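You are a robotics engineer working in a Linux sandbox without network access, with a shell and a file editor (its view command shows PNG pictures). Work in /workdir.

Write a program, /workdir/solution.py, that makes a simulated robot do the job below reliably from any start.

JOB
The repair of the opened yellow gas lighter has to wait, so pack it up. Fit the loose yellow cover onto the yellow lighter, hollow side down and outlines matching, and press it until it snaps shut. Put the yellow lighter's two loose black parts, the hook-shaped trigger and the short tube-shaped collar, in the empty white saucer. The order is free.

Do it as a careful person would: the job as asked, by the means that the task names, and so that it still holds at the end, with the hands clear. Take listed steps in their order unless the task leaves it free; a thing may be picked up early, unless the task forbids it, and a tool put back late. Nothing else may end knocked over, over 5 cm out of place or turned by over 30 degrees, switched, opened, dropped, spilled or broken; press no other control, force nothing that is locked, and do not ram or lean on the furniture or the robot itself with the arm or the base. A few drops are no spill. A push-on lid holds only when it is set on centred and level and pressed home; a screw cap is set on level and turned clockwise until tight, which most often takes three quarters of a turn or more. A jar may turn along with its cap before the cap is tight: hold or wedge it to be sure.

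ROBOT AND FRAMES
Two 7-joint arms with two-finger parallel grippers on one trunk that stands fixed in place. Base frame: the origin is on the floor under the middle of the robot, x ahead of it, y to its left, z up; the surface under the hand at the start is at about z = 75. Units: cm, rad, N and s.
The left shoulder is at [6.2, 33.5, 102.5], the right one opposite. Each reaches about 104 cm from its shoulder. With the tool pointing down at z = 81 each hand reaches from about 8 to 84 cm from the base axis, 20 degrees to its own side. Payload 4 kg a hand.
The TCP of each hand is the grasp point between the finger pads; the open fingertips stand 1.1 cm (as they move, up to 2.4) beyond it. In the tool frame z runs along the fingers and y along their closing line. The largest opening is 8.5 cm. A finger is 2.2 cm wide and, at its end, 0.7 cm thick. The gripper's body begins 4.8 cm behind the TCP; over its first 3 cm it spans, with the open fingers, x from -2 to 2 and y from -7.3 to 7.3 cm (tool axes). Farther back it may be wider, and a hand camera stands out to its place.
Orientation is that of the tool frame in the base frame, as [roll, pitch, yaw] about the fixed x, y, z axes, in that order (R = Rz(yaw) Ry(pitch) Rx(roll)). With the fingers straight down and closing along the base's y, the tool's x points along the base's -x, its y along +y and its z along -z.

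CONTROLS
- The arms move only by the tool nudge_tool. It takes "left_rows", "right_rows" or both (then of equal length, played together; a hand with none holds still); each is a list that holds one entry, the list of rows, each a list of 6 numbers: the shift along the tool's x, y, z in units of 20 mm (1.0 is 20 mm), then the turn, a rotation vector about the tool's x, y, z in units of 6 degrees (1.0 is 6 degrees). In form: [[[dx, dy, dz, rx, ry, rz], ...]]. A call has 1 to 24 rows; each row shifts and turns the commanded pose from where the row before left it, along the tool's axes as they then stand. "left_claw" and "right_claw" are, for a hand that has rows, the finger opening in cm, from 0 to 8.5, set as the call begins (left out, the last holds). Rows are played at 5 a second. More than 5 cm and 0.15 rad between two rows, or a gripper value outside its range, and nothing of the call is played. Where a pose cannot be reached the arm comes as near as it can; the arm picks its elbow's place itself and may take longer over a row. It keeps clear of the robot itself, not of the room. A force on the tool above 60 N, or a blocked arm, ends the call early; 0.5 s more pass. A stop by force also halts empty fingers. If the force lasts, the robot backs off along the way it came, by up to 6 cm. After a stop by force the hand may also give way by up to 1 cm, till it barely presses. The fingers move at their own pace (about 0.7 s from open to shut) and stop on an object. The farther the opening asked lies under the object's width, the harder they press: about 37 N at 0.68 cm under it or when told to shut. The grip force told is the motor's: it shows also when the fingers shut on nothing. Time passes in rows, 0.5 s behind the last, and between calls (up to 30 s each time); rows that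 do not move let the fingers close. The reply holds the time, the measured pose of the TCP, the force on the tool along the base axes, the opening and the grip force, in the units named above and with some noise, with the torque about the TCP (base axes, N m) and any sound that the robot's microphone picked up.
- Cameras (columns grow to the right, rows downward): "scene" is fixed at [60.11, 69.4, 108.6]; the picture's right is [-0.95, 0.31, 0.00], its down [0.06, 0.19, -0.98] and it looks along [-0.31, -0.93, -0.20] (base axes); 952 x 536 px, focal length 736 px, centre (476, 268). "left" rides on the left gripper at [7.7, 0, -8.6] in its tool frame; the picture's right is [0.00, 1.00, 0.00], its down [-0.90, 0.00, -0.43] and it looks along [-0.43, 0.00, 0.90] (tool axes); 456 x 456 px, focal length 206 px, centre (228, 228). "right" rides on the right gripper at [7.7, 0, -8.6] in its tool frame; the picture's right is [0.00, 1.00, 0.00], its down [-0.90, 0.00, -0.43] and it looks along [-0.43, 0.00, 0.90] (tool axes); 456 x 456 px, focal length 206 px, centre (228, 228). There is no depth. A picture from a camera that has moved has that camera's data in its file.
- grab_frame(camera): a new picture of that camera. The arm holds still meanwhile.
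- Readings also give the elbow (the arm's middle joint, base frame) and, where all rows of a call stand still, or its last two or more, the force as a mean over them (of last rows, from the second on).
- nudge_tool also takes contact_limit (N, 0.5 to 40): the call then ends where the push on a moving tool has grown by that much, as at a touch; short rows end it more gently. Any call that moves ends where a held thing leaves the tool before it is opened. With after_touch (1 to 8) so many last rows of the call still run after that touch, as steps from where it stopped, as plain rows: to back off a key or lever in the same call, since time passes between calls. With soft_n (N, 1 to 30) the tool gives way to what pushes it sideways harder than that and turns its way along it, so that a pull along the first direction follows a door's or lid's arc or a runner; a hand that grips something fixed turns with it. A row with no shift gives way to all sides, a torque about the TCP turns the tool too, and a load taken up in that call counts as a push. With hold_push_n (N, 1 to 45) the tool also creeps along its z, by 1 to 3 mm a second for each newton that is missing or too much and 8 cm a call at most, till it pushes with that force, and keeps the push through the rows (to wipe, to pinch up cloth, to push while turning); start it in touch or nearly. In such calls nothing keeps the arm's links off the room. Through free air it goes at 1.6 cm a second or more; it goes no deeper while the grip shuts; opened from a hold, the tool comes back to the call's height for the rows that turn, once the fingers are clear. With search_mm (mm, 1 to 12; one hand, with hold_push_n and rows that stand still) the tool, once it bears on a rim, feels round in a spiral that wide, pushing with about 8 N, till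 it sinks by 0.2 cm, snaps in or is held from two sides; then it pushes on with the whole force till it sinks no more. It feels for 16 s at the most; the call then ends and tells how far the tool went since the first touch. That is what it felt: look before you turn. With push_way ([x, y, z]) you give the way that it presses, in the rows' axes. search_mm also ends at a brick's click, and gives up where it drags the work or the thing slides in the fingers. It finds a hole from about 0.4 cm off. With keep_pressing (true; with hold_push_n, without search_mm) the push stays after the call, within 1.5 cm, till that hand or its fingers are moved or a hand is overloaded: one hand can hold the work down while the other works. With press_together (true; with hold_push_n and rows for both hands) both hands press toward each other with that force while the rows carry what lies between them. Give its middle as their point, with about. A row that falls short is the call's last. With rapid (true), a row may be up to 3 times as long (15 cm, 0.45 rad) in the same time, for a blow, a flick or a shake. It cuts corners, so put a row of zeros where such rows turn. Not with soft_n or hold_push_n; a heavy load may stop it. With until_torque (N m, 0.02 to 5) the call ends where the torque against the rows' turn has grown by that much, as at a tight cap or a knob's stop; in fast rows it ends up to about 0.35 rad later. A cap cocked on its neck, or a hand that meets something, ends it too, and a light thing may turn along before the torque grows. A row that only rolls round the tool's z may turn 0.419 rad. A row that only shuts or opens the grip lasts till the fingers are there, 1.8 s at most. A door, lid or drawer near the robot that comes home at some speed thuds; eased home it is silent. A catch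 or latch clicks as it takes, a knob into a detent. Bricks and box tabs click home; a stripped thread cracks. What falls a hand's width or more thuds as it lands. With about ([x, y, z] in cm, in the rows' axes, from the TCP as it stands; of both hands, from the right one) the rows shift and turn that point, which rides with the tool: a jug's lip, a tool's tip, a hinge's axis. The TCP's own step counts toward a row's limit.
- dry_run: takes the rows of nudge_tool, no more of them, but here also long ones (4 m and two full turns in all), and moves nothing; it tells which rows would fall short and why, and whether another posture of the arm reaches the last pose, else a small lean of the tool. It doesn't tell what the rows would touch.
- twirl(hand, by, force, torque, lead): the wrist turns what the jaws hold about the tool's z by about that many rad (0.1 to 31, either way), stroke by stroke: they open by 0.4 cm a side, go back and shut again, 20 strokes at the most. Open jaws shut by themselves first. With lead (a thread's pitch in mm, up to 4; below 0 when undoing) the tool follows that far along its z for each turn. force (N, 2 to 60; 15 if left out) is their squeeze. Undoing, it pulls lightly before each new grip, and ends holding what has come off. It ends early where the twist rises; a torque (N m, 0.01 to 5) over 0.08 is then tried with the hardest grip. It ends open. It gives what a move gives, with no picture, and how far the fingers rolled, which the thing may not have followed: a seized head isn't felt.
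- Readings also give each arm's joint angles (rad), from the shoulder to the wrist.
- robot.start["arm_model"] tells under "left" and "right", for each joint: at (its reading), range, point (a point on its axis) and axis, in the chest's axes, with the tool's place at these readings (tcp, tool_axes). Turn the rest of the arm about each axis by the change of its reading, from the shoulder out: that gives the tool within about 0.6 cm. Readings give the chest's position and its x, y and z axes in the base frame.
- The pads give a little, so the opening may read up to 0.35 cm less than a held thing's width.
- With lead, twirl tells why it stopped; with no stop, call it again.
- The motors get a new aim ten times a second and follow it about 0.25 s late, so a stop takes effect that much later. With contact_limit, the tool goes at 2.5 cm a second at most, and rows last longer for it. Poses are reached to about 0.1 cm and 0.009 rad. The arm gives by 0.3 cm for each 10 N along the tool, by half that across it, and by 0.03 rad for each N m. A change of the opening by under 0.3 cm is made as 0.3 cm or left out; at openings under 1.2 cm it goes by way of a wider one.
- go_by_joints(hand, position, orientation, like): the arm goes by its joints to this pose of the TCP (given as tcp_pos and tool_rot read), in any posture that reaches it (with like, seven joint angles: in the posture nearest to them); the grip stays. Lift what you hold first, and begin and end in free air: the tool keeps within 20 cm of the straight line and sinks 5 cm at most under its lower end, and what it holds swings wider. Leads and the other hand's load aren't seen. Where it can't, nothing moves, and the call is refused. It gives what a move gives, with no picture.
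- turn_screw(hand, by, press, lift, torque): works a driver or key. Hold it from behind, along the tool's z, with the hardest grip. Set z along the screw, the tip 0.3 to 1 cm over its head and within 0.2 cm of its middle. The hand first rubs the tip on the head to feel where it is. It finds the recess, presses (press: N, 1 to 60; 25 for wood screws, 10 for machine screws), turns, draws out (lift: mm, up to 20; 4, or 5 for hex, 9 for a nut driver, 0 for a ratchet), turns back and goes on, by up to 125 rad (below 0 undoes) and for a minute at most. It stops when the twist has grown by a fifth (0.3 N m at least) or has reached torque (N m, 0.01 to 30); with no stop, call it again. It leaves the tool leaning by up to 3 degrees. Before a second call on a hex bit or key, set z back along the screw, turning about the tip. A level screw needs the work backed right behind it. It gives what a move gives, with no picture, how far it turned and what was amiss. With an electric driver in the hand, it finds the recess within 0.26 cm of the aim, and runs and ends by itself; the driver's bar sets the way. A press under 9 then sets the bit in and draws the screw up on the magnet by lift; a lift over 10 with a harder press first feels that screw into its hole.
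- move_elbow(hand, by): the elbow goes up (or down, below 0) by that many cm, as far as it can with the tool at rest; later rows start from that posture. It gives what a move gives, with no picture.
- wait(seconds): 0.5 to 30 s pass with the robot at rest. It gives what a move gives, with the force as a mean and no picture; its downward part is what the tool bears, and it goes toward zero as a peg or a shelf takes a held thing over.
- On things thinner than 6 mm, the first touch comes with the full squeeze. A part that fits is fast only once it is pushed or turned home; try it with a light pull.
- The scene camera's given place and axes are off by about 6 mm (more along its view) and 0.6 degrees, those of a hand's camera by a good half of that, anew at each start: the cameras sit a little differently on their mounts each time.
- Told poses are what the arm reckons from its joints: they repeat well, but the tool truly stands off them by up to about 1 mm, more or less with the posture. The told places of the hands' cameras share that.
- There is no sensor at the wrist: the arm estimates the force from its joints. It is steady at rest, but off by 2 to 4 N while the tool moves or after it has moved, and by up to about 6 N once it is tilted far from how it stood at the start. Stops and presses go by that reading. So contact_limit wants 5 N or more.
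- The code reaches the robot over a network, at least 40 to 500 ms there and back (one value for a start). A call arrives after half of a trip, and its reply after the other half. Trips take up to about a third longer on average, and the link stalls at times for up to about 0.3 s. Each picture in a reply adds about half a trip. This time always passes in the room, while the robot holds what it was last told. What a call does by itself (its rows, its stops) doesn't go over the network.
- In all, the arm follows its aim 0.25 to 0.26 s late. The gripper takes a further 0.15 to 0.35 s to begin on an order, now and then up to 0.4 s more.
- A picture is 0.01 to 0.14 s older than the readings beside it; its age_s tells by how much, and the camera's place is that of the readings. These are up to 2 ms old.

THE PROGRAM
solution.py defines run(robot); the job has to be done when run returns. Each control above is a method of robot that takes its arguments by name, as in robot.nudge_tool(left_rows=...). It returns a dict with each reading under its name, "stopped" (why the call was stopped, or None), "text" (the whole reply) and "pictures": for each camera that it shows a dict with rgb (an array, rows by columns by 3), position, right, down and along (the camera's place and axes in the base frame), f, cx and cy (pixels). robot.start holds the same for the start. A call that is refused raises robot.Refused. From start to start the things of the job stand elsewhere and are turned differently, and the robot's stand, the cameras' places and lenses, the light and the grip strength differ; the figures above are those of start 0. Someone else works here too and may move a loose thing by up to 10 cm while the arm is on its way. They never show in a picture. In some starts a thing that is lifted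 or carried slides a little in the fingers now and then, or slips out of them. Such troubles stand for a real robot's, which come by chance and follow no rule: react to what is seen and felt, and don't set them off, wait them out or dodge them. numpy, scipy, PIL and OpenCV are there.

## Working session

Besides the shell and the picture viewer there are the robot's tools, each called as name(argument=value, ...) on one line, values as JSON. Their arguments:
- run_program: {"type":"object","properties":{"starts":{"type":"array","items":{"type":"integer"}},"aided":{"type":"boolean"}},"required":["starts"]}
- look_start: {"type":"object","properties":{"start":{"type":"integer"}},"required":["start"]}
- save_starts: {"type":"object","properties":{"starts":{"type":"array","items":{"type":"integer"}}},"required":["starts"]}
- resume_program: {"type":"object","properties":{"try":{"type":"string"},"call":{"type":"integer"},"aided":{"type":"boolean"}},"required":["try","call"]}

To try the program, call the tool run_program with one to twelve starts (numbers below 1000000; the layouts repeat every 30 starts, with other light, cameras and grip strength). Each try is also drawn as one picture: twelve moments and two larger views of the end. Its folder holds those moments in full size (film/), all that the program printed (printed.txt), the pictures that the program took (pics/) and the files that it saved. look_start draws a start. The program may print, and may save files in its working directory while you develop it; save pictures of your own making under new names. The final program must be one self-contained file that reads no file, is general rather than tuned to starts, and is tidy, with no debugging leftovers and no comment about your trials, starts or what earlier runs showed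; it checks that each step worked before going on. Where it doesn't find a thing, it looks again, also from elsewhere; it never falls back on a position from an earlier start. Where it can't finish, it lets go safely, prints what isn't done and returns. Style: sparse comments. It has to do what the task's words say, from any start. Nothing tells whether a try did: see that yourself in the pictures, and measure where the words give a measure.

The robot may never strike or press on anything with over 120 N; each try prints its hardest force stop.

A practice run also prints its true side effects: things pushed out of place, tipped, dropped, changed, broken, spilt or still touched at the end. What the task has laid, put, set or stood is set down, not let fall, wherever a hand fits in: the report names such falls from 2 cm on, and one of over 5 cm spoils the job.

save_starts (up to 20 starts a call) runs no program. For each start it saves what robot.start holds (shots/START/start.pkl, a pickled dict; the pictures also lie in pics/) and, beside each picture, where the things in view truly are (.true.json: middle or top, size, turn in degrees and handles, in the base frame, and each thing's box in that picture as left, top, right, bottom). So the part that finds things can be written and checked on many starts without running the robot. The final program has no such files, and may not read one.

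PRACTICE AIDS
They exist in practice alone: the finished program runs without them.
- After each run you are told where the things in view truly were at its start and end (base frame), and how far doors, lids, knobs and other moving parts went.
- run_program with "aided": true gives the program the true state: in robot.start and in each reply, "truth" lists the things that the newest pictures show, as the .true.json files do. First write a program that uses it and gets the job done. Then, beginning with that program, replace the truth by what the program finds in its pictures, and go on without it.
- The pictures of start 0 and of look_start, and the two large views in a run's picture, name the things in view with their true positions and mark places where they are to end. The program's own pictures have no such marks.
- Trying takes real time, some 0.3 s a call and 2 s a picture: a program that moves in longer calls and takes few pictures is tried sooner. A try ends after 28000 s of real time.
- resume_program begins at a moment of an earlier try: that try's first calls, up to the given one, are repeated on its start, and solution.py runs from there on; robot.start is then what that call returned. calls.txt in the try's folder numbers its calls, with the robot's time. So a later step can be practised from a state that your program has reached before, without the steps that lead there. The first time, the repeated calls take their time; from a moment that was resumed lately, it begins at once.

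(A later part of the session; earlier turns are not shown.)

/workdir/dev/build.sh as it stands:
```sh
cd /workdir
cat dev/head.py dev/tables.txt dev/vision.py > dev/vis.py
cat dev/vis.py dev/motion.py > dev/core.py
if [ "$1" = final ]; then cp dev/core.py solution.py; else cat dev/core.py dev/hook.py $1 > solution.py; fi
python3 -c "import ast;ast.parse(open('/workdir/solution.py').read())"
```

```bash
cd /workdir; cat dev/motion.py
```

```text
TOOL_AXES = np.diag([1.0, -1.0, -1.0])
WRIST_LENGTH = 31.0
SAFE_HEIGHT = 27.0
HOVER = TABLE + 7.5
CARRY = TABLE + 5.3
ON_LIGHTER = TABLE + SHELL_DEPTH + 0.15
COVER_GRIP = pose(x=0.4, z=2.25)
COVER_WIDTH, COVER_OPENING = 4.2, 5.6
# The two bars beside the cover's finger hole: where they lie and how wide they are.
COVER_BARS = [(pose(2.3, -1.33, yaw=0.08), 1.15), (pose(2.3, 2.07), 0.35)]
LIGHTER_WITH_BARREL = np.float32([(19.5 if x > 7 else x, y) for x, y in SHELL[:, :2]])
# Per grip: where it lies on the part, the part's width there, and how much less it is liked.
PART_GRIPS = {
    'trigger': [(pose(), 2.9, 0.0), (pose(-0.55, 1.0, yaw=np.pi / 2), 1.4, 1.2)],
    'collar': [(pose(), 1.6, 0.0), (pose(yaw=np.pi / 2), 3.2, 1.5)],
}


def tip_reach(opening):
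    """How far the fingertips stand beyond the TCP."""
    return np.interp(opening, [1.2, 3, 4, 5, 6, 7, 8.5], [2.42, 2.35, 2.25, 2.1, 1.9, 1.62, 1.07])


def fingertips(hand, *openings):
    """Points along the edges of both fingertips at these openings."""
    return placed(hand, np.array([(x, side * (opening / 2 + y), -tip_reach(opening)) for opening in openings
                                  for x in (-1.1, 0, 1.1) for y in (0, 0.7) for side in (1, -1)]))


class Arm:
    def __init__(self, body, side):
        self.body, self.side = body, side
        self.sign = 1 if side == 'left' else -1
        self.shoulder = np.array([6.2, 33.5 * self.sign, 102.5])
        self.rest = pose(32, 48 * self.sign, 103)
        self.aim = self.measured()
        self.mount = np.linalg.inv(self.aim) @ View(body.readings['pictures'][side], self.opening).frame
        self.camera_rise = 0.0

    def read(self, name):
        return self.body.readings[f'{self.side}_{name}']

    @property
    def opening(self):
        return self.read('opening')

    def measured(self):
        frame = pose(*self.read('tcp_pos'))
        frame[:3, :3] = Rotation.from_euler('xyz', self.read('tool_rot')).as_matrix() @ TOOL_AXES
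        return frame

    def bearing(self, frame):
        dx, dy = frame[:2, 3] - self.shoulder[:2]
        return np.arctan2(dy, dx)

    def twist(self, frame):
        return wrap(angles(frame)[0] - self.bearing(frame))

    def strain(self, frame):
        """A cost that is small well inside the arm's reach and large near its limits."""
        stretch = np.linalg.norm(frame[:3, 3] + WRIST_LENGTH * frame[:3, 2] - self.shoulder)
        twist = abs(self.twist(frame))
        return (0.3 * max(stretch - 66, 30 - stretch, 0) ** 2 + 20 * max(twist - 2.0, 0) ** 2 + 0.15 * twist)

    def eased(self, frame):
        """The hand pose leaned about its TCP as far as the reach asks for."""
        leans = itertools.product((0, 0.15, -0.15, 0.3, -0.3), (0, 0.15, 0.3, -0.15, -0.3, -0.45))
        return min((frame @ pose(lean=lean) for lean in leans), key=lambda f: self.strain(f) + 3 * tilt(f))

    def rows(self, goal, step):
        (yaw, lean), (goal_yaw, goal_lean) = angles(self.aim), angles(goal)
        shift = goal[:3, 3] - self.aim[:3, 3]
        swing = wrap(goal_yaw - yaw)
        if abs(swing) > 0.05 or np.linalg.norm(shift) > 15:
            # Turn the way round that keeps the last joint off its stop.
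            joint = -self.sign * self.read('joint angles')[6]
            twist = joint + wrap(self.twist(self.aim) - joint)
            swing = self.twist(goal) - twist + self.bearing(goal) - self.bearing(self.aim)
        rotation = np.hypot(swing, np.linalg.norm(goal_lean - lean))
        count = int(max(1, np.ceil(np.linalg.norm(shift) / step), np.ceil(rotation / 0.13)))
        path = [pose(*(self.aim[:3, 3] + t * shift), yaw + t * swing, lean + t * (goal_lean - lean))
                for t in np.linspace(0, 1, count + 1)]
        rows = []
        for before, after in zip(path, path[1:]):
            change = np.linalg.inv(before) @ after
            spin = Rotation.from_matrix(change[:3, :3]).as_rotvec()
            rows.append(np.r_[TOOL_AXES @ change[:3, 3] / 2, TOOL_AXES @ spin / np.radians(6)].tolist())
        return rows

    def play(self, rows, claw=None, **options):
        if claw is not None:
            options[f'{self.side}_claw'] = float(claw)
        for i in range(0, len(rows), 24):
            self.body.nudge(**{f'{self.side}_rows': [rows[i:i + 24]]}, **options)
            if self.body.readings['stopped']:
                self.aim = self.measured()
                return False
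        return True

    def go(self, goal, claw=None, step=4.0, **options):
        """Moves in a straight line and tells whether the hand got there."""
        if not self.play(self.rows(goal, step), claw, **options):
            return False
        arrived = np.linalg.norm(self.measured()[:3, 3] - goal[:3, 3]) < 0.5
        self.aim = goal if arrived else self.measured()
        return arrived

    def travel(self, goal, claw=None, step=4.0):
        """Takes the empty hand somewhere, with the other arm out of the way."""
        for other in self.body.arms:
            if other is not self and distance(other.aim, other.rest) > 1:
                other.park()
        if self.aim[2, 3] < HOVER - 0.5:
            self.go(at_height(self.aim, HOVER))
        return self.go(goal, claw, step)

    def park(self):
        self.go(at_height(self.aim, max(self.aim[2, 3], 92)))
        self.go(self.rest)

    def feel(self, goal, force=5.0, step=0.12):
        """Creeps toward a pose and tells whether something was met on the way."""
        return not self.go(goal, step=step, contact_limit=force) and bool(self.body.readings['stopped'])

    def set_claw(self, opening):
        self.play([[0.0] * 6] * 5, opening)

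    def holds(self):
        return self.opening > 0.6 and self.read('finger_force') > 5

    def release(self):
        self.set_claw(min(self.opening + 1.2, 8.5))
        self.go(at_height(self.aim, HOVER))

    def put_down(self):
        self.feel(at_height(self.aim, TABLE + 1), step=0.2)
        self.release()

    def let_go(self):
        if self.holds():
            self.put_down()
        else:
            self.release()

    def look(self):
        """A new view, which also tells more finely than the readings where the hand stands."""
        picture = self.body.robot.grab_frame(camera=self.side)['pictures'][self.side]
        view = View(picture, self.opening)
        self.aim = view.frame @ np.linalg.inv(self.mount)
        view.position += self.camera_rise * self.aim[:3, 2]
        return view

    def look_down_on(self, frame, height):
        """Looks with the empty hand from a height, with the place in the open part of the picture."""
        above = pose(*frame[:2, 3], TABLE + height, self.bearing(frame))
        self.travel(self.eased(above @ pose(x=-4)), claw=8.5)
        return self.look()


class Body:
    def __init__(self, robot):
        self.robot, self.readings = robot, robot.start
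        self.snapped = False
        self.arms = [Arm(self, 'left'), Arm(self, 'right')]

    def nudge(self, **arguments):
        self.readings = self.robot.nudge_tool(**arguments)
        self.snapped |= 'snap' in str(self.readings.get('heard'))

    def nearest_arm(self, frame):
        return min(self.arms, key=lambda arm: abs(np.linalg.norm(frame[:2, 3] - arm.shoulder[:2]) - 40))


class Survey:
    """Pairs of views from high above the table, taken when needed and from new places each round."""

    STATIONS = [(0, pose(38, 18, 103)), (1, pose(38, -20, 103)), (1, pose(54, -4, 103, lean=(0, -0.3)))]
    CHANGES = [pose(), pose(-3, 9, 2, 0.6), pose(-3, -9, 2, -0.6)]

    def __init__(self, body):
        self.body = body
        self.changes = itertools.cycle(self.CHANGES)
        self.pairs = []

    def forget(self):
        self.pairs = []

    def take(self):
        change = next(self.changes)
        for index, station in self.STATIONS:
            arm = self.body.arms[index]
            pair = []
            for offset in (-4, 4):
                arm.travel(pose(*change[:3, 3]) @ station @ pose(y=offset, yaw=angles(change)[0]), claw=8.5)
                pair.append(arm.look())
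            self.pairs.append(pair)

    def sightings(self, detect):
        """Poses on which both views of a pair agree, as they do only for things on the table."""
        for _ in self.CHANGES:
            if not self.pairs:
                self.take()
            agreed = []
            for first, second in self.pairs:
                centre = first.position[:2] + 15 * first.axes[:2, 2]
                others = detect(second, centre, 32)
                agreed += [(score + other_score, frame) for score, frame in detect(first, centre, 32)
                           for other_score, other in others if distance(frame, other) < 0.8]
            told = []
            for _, frame in sorted(agreed, key=lambda item: -item[0]):
                if all(distance(frame, earlier) > 3 for earlier in told):
                    told.append(frame)
                    yield frame
            self.forget()


class CoverJob:
    def __init__(self, body, survey):
        self.body, self.survey = body, survey
        self.cover = self.lighter = self.home = None
        self.arm = self.flip = None
        self.pressed = False
        self.misses = 0

    @property
    def grip(self):
        return COVER_GRIP @ self.flip

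    def run(self):
        """Tells whether the cover has snapped onto the lighter."""
        for _ in range(25):
            if self.lighter is None:
                self.lighter = self.find('lighter')
            if self.cover is None:
                self.cover = self.find('cover')
            if self.cover is None or self.lighter is None:
                return False
            self.choose_grip()
            if self.sight_cover():
                self.next_step()
            if self.body.snapped:
                return self.check()
            self.survey.forget()
        return False

    def next_step(self):
        blocked = self.clearance(self.cover @ self.grip, COVER_WIDTH, COVER_OPENING) < -0.3
        pinch = self.free_pinch() if blocked or self.misses % 3 == 2 else None
        if self.cover[2, 3] == ON_LIGHTER and mismatch(self.cover, self.lighter) < 0.6 and not self.pressed:
            self.press_with_fingertips()
        elif pinch is not None:
            self.pull_clear(*pinch)
        elif self.pick():
            self.fit()

    def find(self, name):
        for guess in self.survey.sightings(lambda view, *area: see_shells(view, name, *area)):
            seen = self.look_closer(self.body.nearest_arm(guess), name, guess)
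            if seen is not None:
                return seen
        return None

    def look_closer(self, arm, name, guess):
        lean = 0.1 if name == 'cover' else 0.005
        return best(see_shells(arm.look_down_on(guess, 16), name, guess[:2, 3], 16, spread=(0.8, lean, lean)))

    def choose_grip(self):
        def effort(option):
            arm, flip = option
            return (arm is not self.arm) + sum(arm.strain(f @ COVER_GRIP @ flip) for f in (self.cover, self.lighter))

        self.arm, self.flip = min(itertools.product(self.body.arms, (pose(), pose(yaw=np.pi))), key=effort)

    def over_lighter(self, points):
        local = placed(np.linalg.inv(self.lighter), points)[:, :2].tolist()
        return np.array([cv2.pointPolygonTest(LIGHTER_WITH_BARREL, point, True) > -0.3 for point in local])

    def clearance(self, hand, *openings):
        """How far the fingertips would stay above the table and the lighter."""
        tips = fingertips(hand, *openings)
        return (tips[:, 2] - np.where(self.over_lighter(tips), ON_LIGHTER, TABLE)).min()

    def sight_cover(self):
        """Follows the cover until it is seen from right above its grip."""
        for _ in range(4):
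            self.arm.travel(levelled(self.cover @ self.grip, HOVER), claw=8.5)
            seen = see_cover(self.arm.look(), self.cover[:2, 3], self.lighter)
            if seen is not None and mismatch(seen, self.cover) < 1.5:
                self.take_sighting(seen)
                return True
            self.cover = self.look_closer(self.arm, 'cover', self.cover) if seen is None else seen
            if self.cover is None:
                break
        return False

    def take_sighting(self, cover):
        """A level cover away from the lighter lies on the table, which tells the camera's true height."""
        apart = not self.over_lighter(placed(cover, SHELL[:, :3])).any()
        rise = self.arm.camera_rise + TABLE - cover[2, 3]
        if apart and tilt(cover) < 0.05 and abs(rise) < 1.2:
            self.arm.camera_rise = rise
        if tilt(cover) < 0.06 and abs(rise - self.arm.camera_rise) < 0.35:
            cover = levelled(cover, TABLE)
        elif tilt(cover) < 0.11 and mismatch(cover, self.lighter) < 0.8:
            cover = levelled(cover, ON_LIGHTER)
        self.cover = cover
        if self.home is None:
            self.home = levelled(cover, TABLE)

    def pick(self):
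        arm, goal = self.arm, self.cover @ self.grip
        arm.go(raised(goal, 1.6), claw=COVER_OPENING)
        # The tips come down as the fingers close, so the hand backs off by as much from a touch.
        travel = tip_reach(COVER_WIDTH) - tip_reach(COVER_OPENING)
        on_table = self.cover[2, 3] == TABLE
        if arm.feel(raised(goal, -1.2 if on_table else -0.1)):
            arm.go(at_height(goal, arm.aim[2, 3] + travel))
        if arm.aim[2, 3] < goal[2, 3] + 0.35:
            arm.set_claw(COVER_WIDTH - 0.9)
            if arm.holds() and abs(arm.opening - COVER_WIDTH) < 0.5:
                self.pressed, self.misses = False, 0
                return True
        self.misses += 1
        arm.go(arm.aim, claw=COVER_OPENING)
        arm.release()
        return False

    def free_pinch(self):
        """Hand pose, grip and width for a bar of the cover that can be taken without the lighter."""
        options = []
        for bar, width in COVER_BARS:
            pinch = pose(z=tip_reach(width)) @ self.flip
            hand = levelled(self.cover @ bar, (self.cover @ bar)[2, 3]) @ pinch
            if self.clearance(hand, width, width + 1.1) > (-0.01 if self.cover[2, 3] == TABLE else 0.1):
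                options.append((hand, bar @ pinch, width))
        return max(options, key=lambda option: abs((np.linalg.inv(self.lighter) @ option[0])[1, 3]), default=None)

    def pull_clear(self, hand, grip, width):
        """Where the fingers can't get round the cover, takes it back to its place by one of its bars."""
        arm = self.arm
        arm.go(raised(hand, 2.0), claw=width + 1.1)
        if arm.feel(raised(hand, -0.15)):
            arm.go(at_height(hand, arm.aim[2, 3] + 0.08))
        arm.set_claw(0)
        if arm.go(at_height(arm.aim, CARRY), step=1) and arm.go(at_height(self.home @ grip, CARRY), step=3):
            arm.put_down()
        else:
            arm.release()
        self.cover = levelled(arm.aim @ np.linalg.inv(grip), TABLE)
        self.misses += 1

    def fit(self):
        arm = self.arm
        for _ in range(4):
            arm.go(at_height(arm.aim, CARRY), claw=0, step=1)
            held = self.sight_both() if arm.holds() else None
            if held is None:
                break
            if self.lower_cover(held):
                arm.feel(raised(arm.aim, -1.5), force=22, step=0.1)
                arm.release()
                self.cover = self.lighter
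                return
        if arm.holds() and arm.go(at_height(arm.aim, CARRY), step=1):
            arm.go(at_height(self.home @ self.grip, CARRY), step=3)
        self.cover = levelled(arm.aim @ np.linalg.inv(self.grip), TABLE)
        arm.let_go()

    def held_cover(self, view):
        """Where the cover sits in the hand, or None if it isn't seen to sit well."""
        expected, spread = self.arm.aim @ np.linalg.inv(self.grip), (0.3, 0.006, 0.03)
        guesses = [expected] + [seen for _, seen in see_shells(view, 'cover', expected[:2, 3], 2, expected[2, 3])]
        starts = [expected @ levelled(np.linalg.inv(expected) @ guess, 0) for guess in guesses]
        cover, share = max((fit_shell(view, 'cover', start, spread) for start in starts), key=lambda fit: fit[1])
        held = np.linalg.inv(self.arm.aim) @ cover
        return held if share > 0.38 and tilt(held) < 0.1 and mismatch(cover, expected) < 1.2 else None

    def sight_both(self):
        """Holds the cover beside the lighter and measures both in one picture."""
        arm = self.arm
        for _ in range(5):
            above = levelled(self.lighter @ self.grip, CARRY)
            for side in sorted((above @ pose(-4, y) for y in (-6.5, 6.5)), key=lambda f: distance(f, arm.aim)):
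                arm.go(side, step=3)
                if not arm.holds():
                    return None
                view = arm.look()
                held = self.held_cover(view)
                if held is None or not arm.holds():
                    return None
                seen = best(see_shells(view, 'lighter', self.lighter[:2, 3], 12, spread=(0.07, 0.005, 0.005)))
                if seen is not None:
                    break
            else:
                self.lighter = None
                return None
            moved, self.lighter = mismatch(seen, self.lighter), seen
            if moved < 1.0:
                return held
        return None

    def lower_cover(self, held):
        """Lowers the cover until it touches and tells whether it lies in its seat."""
        arm, seat = self.arm, self.lighter @ np.linalg.inv(held)
        if not (arm.go(raised(seat, 1.1), step=1.5) and arm.holds()):
            return False
        view = arm.look()
        cover, share = fit_shell(view, 'cover', arm.aim @ held, (0.1, 0.006, 0.02))
        if share < 0.28 or mismatch(cover, arm.aim @ held) > 0.15:
            return False
        arm.go(raised(seat, 0.7))
        touched = arm.feel(raised(seat, -0.5), step=0.08)
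        return touched and arm.holds() and -0.2 < arm.aim[2, 3] - seat[2, 3] < 0.5

    def press_with_fingertips(self):
        self.pressed = True
        spot = levelled(self.cover @ pose(-0.8, -0.4) @ self.flip, HOVER)
        self.arm.go(spot, claw=0)
        self.arm.go(at_height(spot, TABLE + 5.2))
        for force in (30, 40):
            if not self.body.snapped:
                self.arm.feel(at_height(spot, TABLE + 2), force, step=0.15)
        self.arm.go(spot)

    def check(self):
        """After the snap the cover has to lie on the lighter, with none of the works showing."""
        place = self.lighter[:2, 3], 12, self.lighter[2, 3]
        for height in (10, 16):
            view = self.arm.look_down_on(self.lighter, height)
            if see_shells(view, 'cover', *place) and not see_shells(view, 'lighter', *place):
                return True
        return False


class PartsJob:
    def __init__(self, body, survey):
        self.body, self.survey = body, survey
        self.saucer = None
        self.last_places = {name: [] for name in PART_SHAPES}
        self.misses = {name: [0] * len(grips) for name, grips in PART_GRIPS.items()}

    def run(self):
        """Returns the names of the parts that aren't in the saucer."""
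        tries = dict.fromkeys(PART_SHAPES, 8)
        arm = None
        while True:
            stowed = self.inspect_saucer(arm)
            missing = [name for name in PART_SHAPES if name not in (stowed or ())]
            name = next((name for name in missing if tries[name] > 0), None)
            if stowed is None or name is None:
                return missing
            tries[name] -= 1
            sighted = self.find(name)
            if sighted is None:
                tries[name] = 0
                continue
            arm = sighted[0]
            if self.pick(name, *sighted):
                self.lay_in_saucer(arm)
            self.last_places[name] = [levelled(arm.aim, TABLE)]
            self.survey.forget()

    def inspect_saucer(self, arm):
        known = [] if self.saucer is None else [self.saucer]
        for guess in itertools.chain(known, self.survey.sightings(see_saucers)):
            for _ in range(2):
                view = (arm or self.body.nearest_arm(guess)).look_down_on(guess, 16)
                saucer = best(see_saucers(view, guess[:2, 3], 12, 0.65))
                if saucer is None:
                    break
                if distance(saucer, guess) < 3:
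                    self.saucer = saucer
                    return parts_in_saucer(view, saucer)
                guess = saucer
        return None

    def over_saucer(self, arm, z):
        above = pose(*self.saucer[:2, 3], z, arm.bearing(self.saucer))
        return arm.eased(above)

    def choose_grip(self, name, part, plan=None):
        """The arm, hand pose and opening for the grip that is easiest to reach and has most room."""
        options = []
        for index, (spot, width, dislike) in enumerate(PART_GRIPS[name]):
            grip = levelled(part @ spot, TABLE + 0.5)
            opening = width + 1.7
            cost = dislike + 0.8 * self.misses[name][index]
            if plan is not None:
                room = (width / 2 + 0.5, opening / 2 + 0.9)
                fingers = plan.box(grip, (-1.3, 1.3), room) | plan.box(grip, (-1.3, 1.3), (-room[1], -room[0]))
                cost += 8 * np.maximum.reduce([plan.yellow, plan.dark, 0.5 * plan.white])[fingers].mean()
            for arm, half_turn, roll, pitch in itertools.product(
                    self.body.arms, (0, np.pi), (0, 0.12, -0.12), (0, 0.15, 0.3, -0.15, -0.3, -0.45, -0.6)):
                hand = grip @ pose(yaw=half_turn) @ pose(lean=(roll, pitch)) @ pose(x=-0.9 * pitch, z=1.9)
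                reach = np.linalg.norm(self.saucer[:2, 3] - arm.shoulder[:2])
                effort = (arm.strain(hand) + 2 * abs(pitch) + 6 * abs(roll) + 0.15 * max(reach - 62, 0)
                          + 0.01 * min(distance(hand, arm.aim), 30) + 0.05 * abs(arm.twist(hand) - arm.twist(arm.aim)))
                options.append((cost + effort, arm, hand, opening, index))
        return min(options, key=lambda option: option[0])[1:]

    def outside_saucer(self, frames):
        return (frame for frame in frames if distance(frame, self.saucer) > SAUCER_RADIUS - 1)

    def sightings(self, name):
        """Places from the survey that hold up from high above, where a tall thing hides its own dark foot."""
        for part in self.outside_saucer(self.survey.sightings(lambda view, *area: see_parts(view, name, *area))):
            arm = self.choose_grip(name, part)[0]
            for _ in range(3):
                found = see_parts(arm.look_down_on(part, SAFE_HEIGHT), name, part[:2, 3], 10)
                seen = min(self.outside_saucer(f for _, f in found), key=lambda f: distance(f, part), default=None)
                if seen is None:
                    break
                if distance(seen, part) < 2:
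                    yield seen
                    break
                part = seen

    def look_at(self, name, part, arm, hand):
        """Looks for a part from right above its grip and, failing that, from higher up."""
        arm.travel(at_height(hand, HOVER), claw=8.5)
        frames, plan = confirm_parts(arm.look(), name, part[:2, 3])
        if not list(self.outside_saucer(frames)):
            frames, plan = confirm_parts(arm.look_down_on(part, 15), name, part[:2, 3])
        return next(self.outside_saucer(frames), None), plan

    def find(self, name):
        """Follows sightings of a part until a close look shows it where it was expected."""
        for part in itertools.chain(self.outside_saucer(self.last_places[name]), self.sightings(name)):
            grip = self.choose_grip(name, part)
            for _ in range(4):
                arm, hand = grip[:2]
                seen, plan = self.look_at(name, part, arm, hand)
                if seen is None:
                    break
                grip = self.choose_grip(name, seen, plan)
                if grip[0] is arm and distance(seen, part) < 1.5:
                    return grip
                part = seen
        return None

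    def pick(self, name, arm, hand, opening, index):
        landing = raised(hand, TABLE - fingertips(hand, opening)[:, 2].min())
        arm.go(at_height(landing, HOVER), claw=opening)
        arm.go(raised(landing, 2.0))
        if arm.feel(raised(landing, -0.8), step=0.14) and arm.aim[2, 3] < landing[2, 3] + 0.45:
            arm.go(at_height(landing, arm.aim[2, 3] + 0.1 + tip_reach(opening - 1.7) - tip_reach(opening)))
            arm.set_claw(0)
            if arm.holds() and arm.go(raised(arm.aim, 3.4), step=1) and arm.holds():
                return True
        self.misses[name][index] += 1
        arm.release()
        return False

    def lay_in_saucer(self, arm):
        z = arm.aim[2, 3]
        shifts = iter([(-8, 0), (0, 9), (0, -9), (8, 0)])
        shift = (0, 0)
        for _ in range(8):
            hand = self.over_saucer(arm, z)
            camera = (hand @ arm.mount)[:2, 3] - hand[:2, 3]
            arm.go(pose(*(shift - 0.8 * camera)) @ hand, step=3)
            if not arm.holds():
                break
            view = arm.look()
            saucer = best(see_saucers(view, self.saucer[:2, 3], 12, 0.45))
            if saucer is None:
                shift = next(shifts, None)
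                if shift is None:
                    break
                continue
            moved, self.saucer, shift = distance(saucer, self.saucer), saucer, (0, 0)
            if moved < 2:
                arm.go(self.free_spot(arm, view, z), step=2)
                break
        arm.let_go()

    def free_spot(self, arm, view, z):
        """A hand pose near the saucer's middle that keeps part and fingers off what lies there."""
        plan = Plan(view, TABLE + 1.0, 0.15, self.saucer[:2, 3], 9)
        taken = plan.dark * plan.seen * plan.within(self.saucer, 5.5)
        centred = self.over_saucer(arm, z)
        centred = pose(*(1.9 * centred[:2, 2])) @ centred
        half = arm.opening / 2 + 1.3
        options = []
        for x, y in itertools.product(np.arange(-2, 2.1, 0.5), np.arange(-3, 3.1, 0.5)):
            level = pose(*self.saucer[:2, 3], 0, angles(centred)[0]) @ pose(x, y)
            overlap = taken[plan.box(level, (-2.3, 2.3), (-half, half))].sum() * plan.cell ** 2
            cost = 2 * overlap + abs(np.hypot(x, y) - 1.5) + 0.5 * abs(x)
            options.append((cost, pose(*(level[:2, 3] - self.saucer[:2, 3])) @ centred))
        return min(options, key=lambda option: option[0])[1]


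def run(robot):
    body = Body(robot)
    survey = Survey(body)
    closed, missing = False, list(PART_SHAPES)
    try:
        closed = CoverJob(body, survey).run()
        missing = PartsJob(body, survey).run()
    except robot.Refused as refusal:
        print(f'The robot refused a move: {refusal}')
    for arm in body.arms:
        if arm.holds():
            arm.put_down()
        arm.park()
    if not closed:
        print("Not done: the cover isn't snapped onto the lighter.")
    for name in missing:
        print(f"Not done: the {name} isn't in the saucer.")
```

```bash
cd /workdir; cat dev/hook.py; cat dev/sum.py; sh dev/build.sh; awk 'length>120{print FILENAME": "FNR": "length}' dev/core.py; cat dev/tables.txt | head -30; python3 -m pyflakes dev/core.py
```

```text
# ---- practice instrumentation ----
import pickle as _pk
np.set_printoptions(precision=2, suppress=True, linewidth=200)
_LOG = []; _TR = open('trace.txt', 'w')
def _f(v):
    if isinstance(v, np.ndarray) and v.shape == (4, 4):
        y, l = np.arctan2(v[1, 0], v[0, 0]), angles(v)[1]
        return '<%.2f %.2f %.2f y%.1f l%.1f,%.1f>' % (*v[:3, 3], np.degrees(y), *np.degrees(l))
    if isinstance(v, (list, tuple)): return '(' + ' '.join(_f(x) for x in v) + ')'
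    if isinstance(v, Arm): return v.side
    if isinstance(v, (float, np.floating)): return '%.2f' % v
    if isinstance(v, (View, Plan)): return '#%s' % getattr(v, 'n', '')
    if isinstance(v, (CoverJob, PartsJob, Survey)) or callable(v): return ''
    return str(v)
def _t(*a): print(*a, file=_TR, flush=True)
def _wrap(owner, name, post=None):
    fn = owner[name] if isinstance(owner, dict) else getattr(owner, name)
    def w(*a, **k):
        r = fn(*a, **k)
        _t(name, _f(a), {x: _f(y) for x, y in k.items()} or '', '->', _f(r), post(*a) if post else '')
        return r
    if isinstance(owner, dict): owner[name] = w
    else: setattr(owner, name, w)
def _st(arm, *a):
    r = arm.body.readings
    tr = ' '.join('%s%s/%s/%s' % (t['name'].split()[-1][:3], t['centre'], t['yaw'], t['tilt']) for t in r.get('truth', []) if t['name'] in ('lighter cover', 'gas lighter')) if arm.aim[2, 3] < 80 else ''
    return 't%.0f z%.2f o%.2f g%.0f F%s %s %s %s' % (r['time'], arm.read('tcp_pos')[2], arm.opening, arm.read('finger_force'), arm.read('contact_force'), (r['stopped'] or '').split('): ')[-1][:32], r.get('heard') or '', tr)
_look = Arm.look
def _l(self):
    v = _look(self); v.n = len(_LOG)
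    _LOG.append(dict(tag=self.side, opening=self.opening, hand=self.aim, pic=dict(rgb=v.rgb.astype(np.uint8), position=v.position, right=v.axes[:, 0], down=v.axes[:, 1], along=v.axes[:, 2], f=v.focal, cx=228., cy=228.)))
    _t('look', v.n, _f(self.aim)); return v
Arm.look = _l
for _n in ('go', 'set_claw'): _wrap(Arm, _n, _st)
for _n in ('see_shells', 'see_cover', 'see_saucers', 'see_parts', 'confirm_parts', 'parts_in_saucer'): _wrap(globals(), _n)
for _n in ('pick', 'held_cover', 'sight_both', 'lower_cover', 'check', 'press_with_fingertips', 'pull_clear', 'clearance', 'take_sighting'): _wrap(CoverJob, _n, lambda j, *a: '| %s %s rise%.2f' % (j.arm.side, 'flip' if j.flip[0, 0] < 0 else '', j.arm.camera_rise))
for _n in ('pick', 'find', 'choose_grip'): _wrap(PartsJob, _n)
_run = run
def run(robot):
    try: _run(robot)
    finally: _pk.dump(_LOG, open('log.pkl', 'wb')); print('pictures', len(_LOG))
import sys,re,glob
for d in sorted(glob.glob(f'/workdir/runs/{sys.argv[1]}_start*'),key=lambda p:int(p.split('start')[-1])):
    out=[]; L=open(d+'/trace.txt').read().split('\n'); seat=None; prev=None
    for i,l in enumerate(L):
        res=l.split('->')[-1].split('|')[0].strip()
        if l.startswith('pick'):
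            w=l.split(); out.append(('C' if '|' in l else w[2][:2])+('L' if 'left' in l else 'R')+('f' if 'flip' in l else '')+('' if res=='True' else '!MISS'))
        if l.startswith('sight_both') and res=='None': out.append('!nosight')
        if l.startswith('DROP'): out.append('\n   '+l)
        if l.startswith('see_cover_askew') and res!='None': out.append('askew')
        if l.startswith('pull_clear'): out.append('PULL')
        if l.startswith('press_with'): out.append('TIPS')
        if l.startswith('go') and "'step': '1.50'" in l: seat=float(l.split('<')[1].split()[2])-1.1
        if l.startswith('go') and "'step': '0.08'" in l: out.append('gap%.2f'%(float(re.search(r' z([\d.]+) ',res).group(1))-seat))
        if l.startswith('lower_cover'):
            seat=None
            if res!='True': out.append('!noseat')
        if l.startswith('go') and re.search(r"'contact_limit': '[1-4]\d'",l): out.append('p'+re.search(r"'contact_limit': '(\d+)'",l).group(1))
        if l.startswith(('go','set_claw')) and ' snap' in res: out.append('SNAP')
        if l.startswith('go') and 'left the tool' in res: out.append('!SLIP')
        elif l.startswith('go') and res.startswith('False') and 'contact_limit' not in l: out.append('!short')
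        if l.startswith('check') and res!='True': out.append('!check')
        if l.startswith('parts_in_saucer'): out.append('['+''.join(sorted(x[0] for x in re.findall(r"'(\w+)'",res)))+']')
        if l.startswith('confirm_parts') and res.startswith('(()'): out.append('x')
    print(d.split('start')[-1],' '.join(out),'pics',sum(l.startswith('look') for l in L))
SHELL = np.array([
    (-7.84, -0.89, 0.31, 0.49, 0), (-7.81, -1.45, 0.31, 0.49, 0), (-7.56, -1.9, 0.3, 0.49, 0),
    (-6.98, -2.12, 0.31, 0.48, 0), (-6.07, -2.19, 0.29, 0.48, 0), (-5.07, -2.21, 0.27, 0.49, 0),
    (-4.07, -2.2, 0.27, 0.5, 0), (-3.07, -2.16, 0.27, 0.51, 0), (-2.07, -2.07, 0.28, 0.52, 0),
    (-1.07, -1.99, 0.27, 0.53, 0), (-0.07, -2.01, 0.27, 0.54, 0), (0.93, -2.01, 0.28, 0.53, 0),
    (1.93, -1.96, 0.28, 0.52, 0), (2.92, -1.86, 0.3, 0.51, 0), (3.92, -1.76, 0.3, 0.49, 0),
    (4.92, -1.62, 0.15, 0.46, 0), (5.74, -1.51, 0.02, 0.43, 0), (5.89, -1.19, 0, 0.43, 0),
    (6.83, -1.17, 0, 0.44, 0), (7.75, -1.15, 0.08, 0.46, 0), (8.01, -0.5, 0.15, 0.47, 0.6),
    (7.8, 0.18, 0.11, 0.44, 0), (6.83, 0.24, 0.07, 0.41, 0), (5.46, 0.25, 0.09, 0.39, 0),
    (5.22, 0.41, 0.11, 0.37, 0), (5.01, 0.96, 0.12, 0.35, 0), (4.7, 1.51, 0.14, 0.33, 0),
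    (4.28, 1.88, 0.17, 0.32, 0), (3.78, 2.12, 0.19, 0.32, 0), (3.13, 2.25, 0.19, 0.33, 0),
    (2.13, 2.25, 0.18, 0.34, 0), (1.13, 2.2, 0.23, 0.37, 0), (-0.07, 2.09, 0.32, 0.42, 0),
    (-1.07, 1.98, 0.31, 0.44, 0), (-2.07, 1.87, 0.3, 0.45, 0), (-3.07, 1.76, 0.29, 0.46, 0),
    (-4.08, 1.61, 0.29, 0.46, 0), (-5.08, 1.44, 0.3, 0.46, 0), (-6.08, 1.24, 0.31, 0.46, 0),
    (-7.03, 1.01, 0.32, 0.46, 0), (-7.56, 0.8, 0.31, 0.47, 0), (-7.79, 0.33, 0.31, 0.47, 0),
    (-7.81, -0.21, 0.32, 0.48, 0),
])
FINGER_HOLE = np.array([
    (0.59, 0.3, 0.59, 0.44, 0.49), (0.63, 1, 0.52, 0.43, 0.53), (0.78, 1.6, 0.38, 0.41, 0.43),
    (1.02, 1.87, 0.22, 0.38, 0), (1.93, 1.91, 0.16, 0.38, 0), (2.93, 1.93, 0.15, 0.37, 0),
    (3.62, 1.81, 0.15, 0.36, 0), (4.1, 1.56, 0.13, 0.34, 0), (4.47, 1.15, 0.08, 0.31, 0),
    (4.75, 0.51, 0.12, 0.32, 0), (4.85, -0.06, 0.23, 0.34, 0), (4.68, -0.41, 0.33, 0.36, 0.47),
    (4.14, -0.56, 0.43, 0.38, 0.48), (2.93, -0.74, 0.5, 0.4, 0.46), (1.93, -0.86, 0.54, 0.41, 0.47),
    (1.37, -0.81, 0.58, 0.42, 0.5), (0.87, -0.56, 0.6, 0.43, 0.45), (0.62, -0.15, 0.6, 0.44, 0.49),
])
python3.13: No module named pyflakes
```

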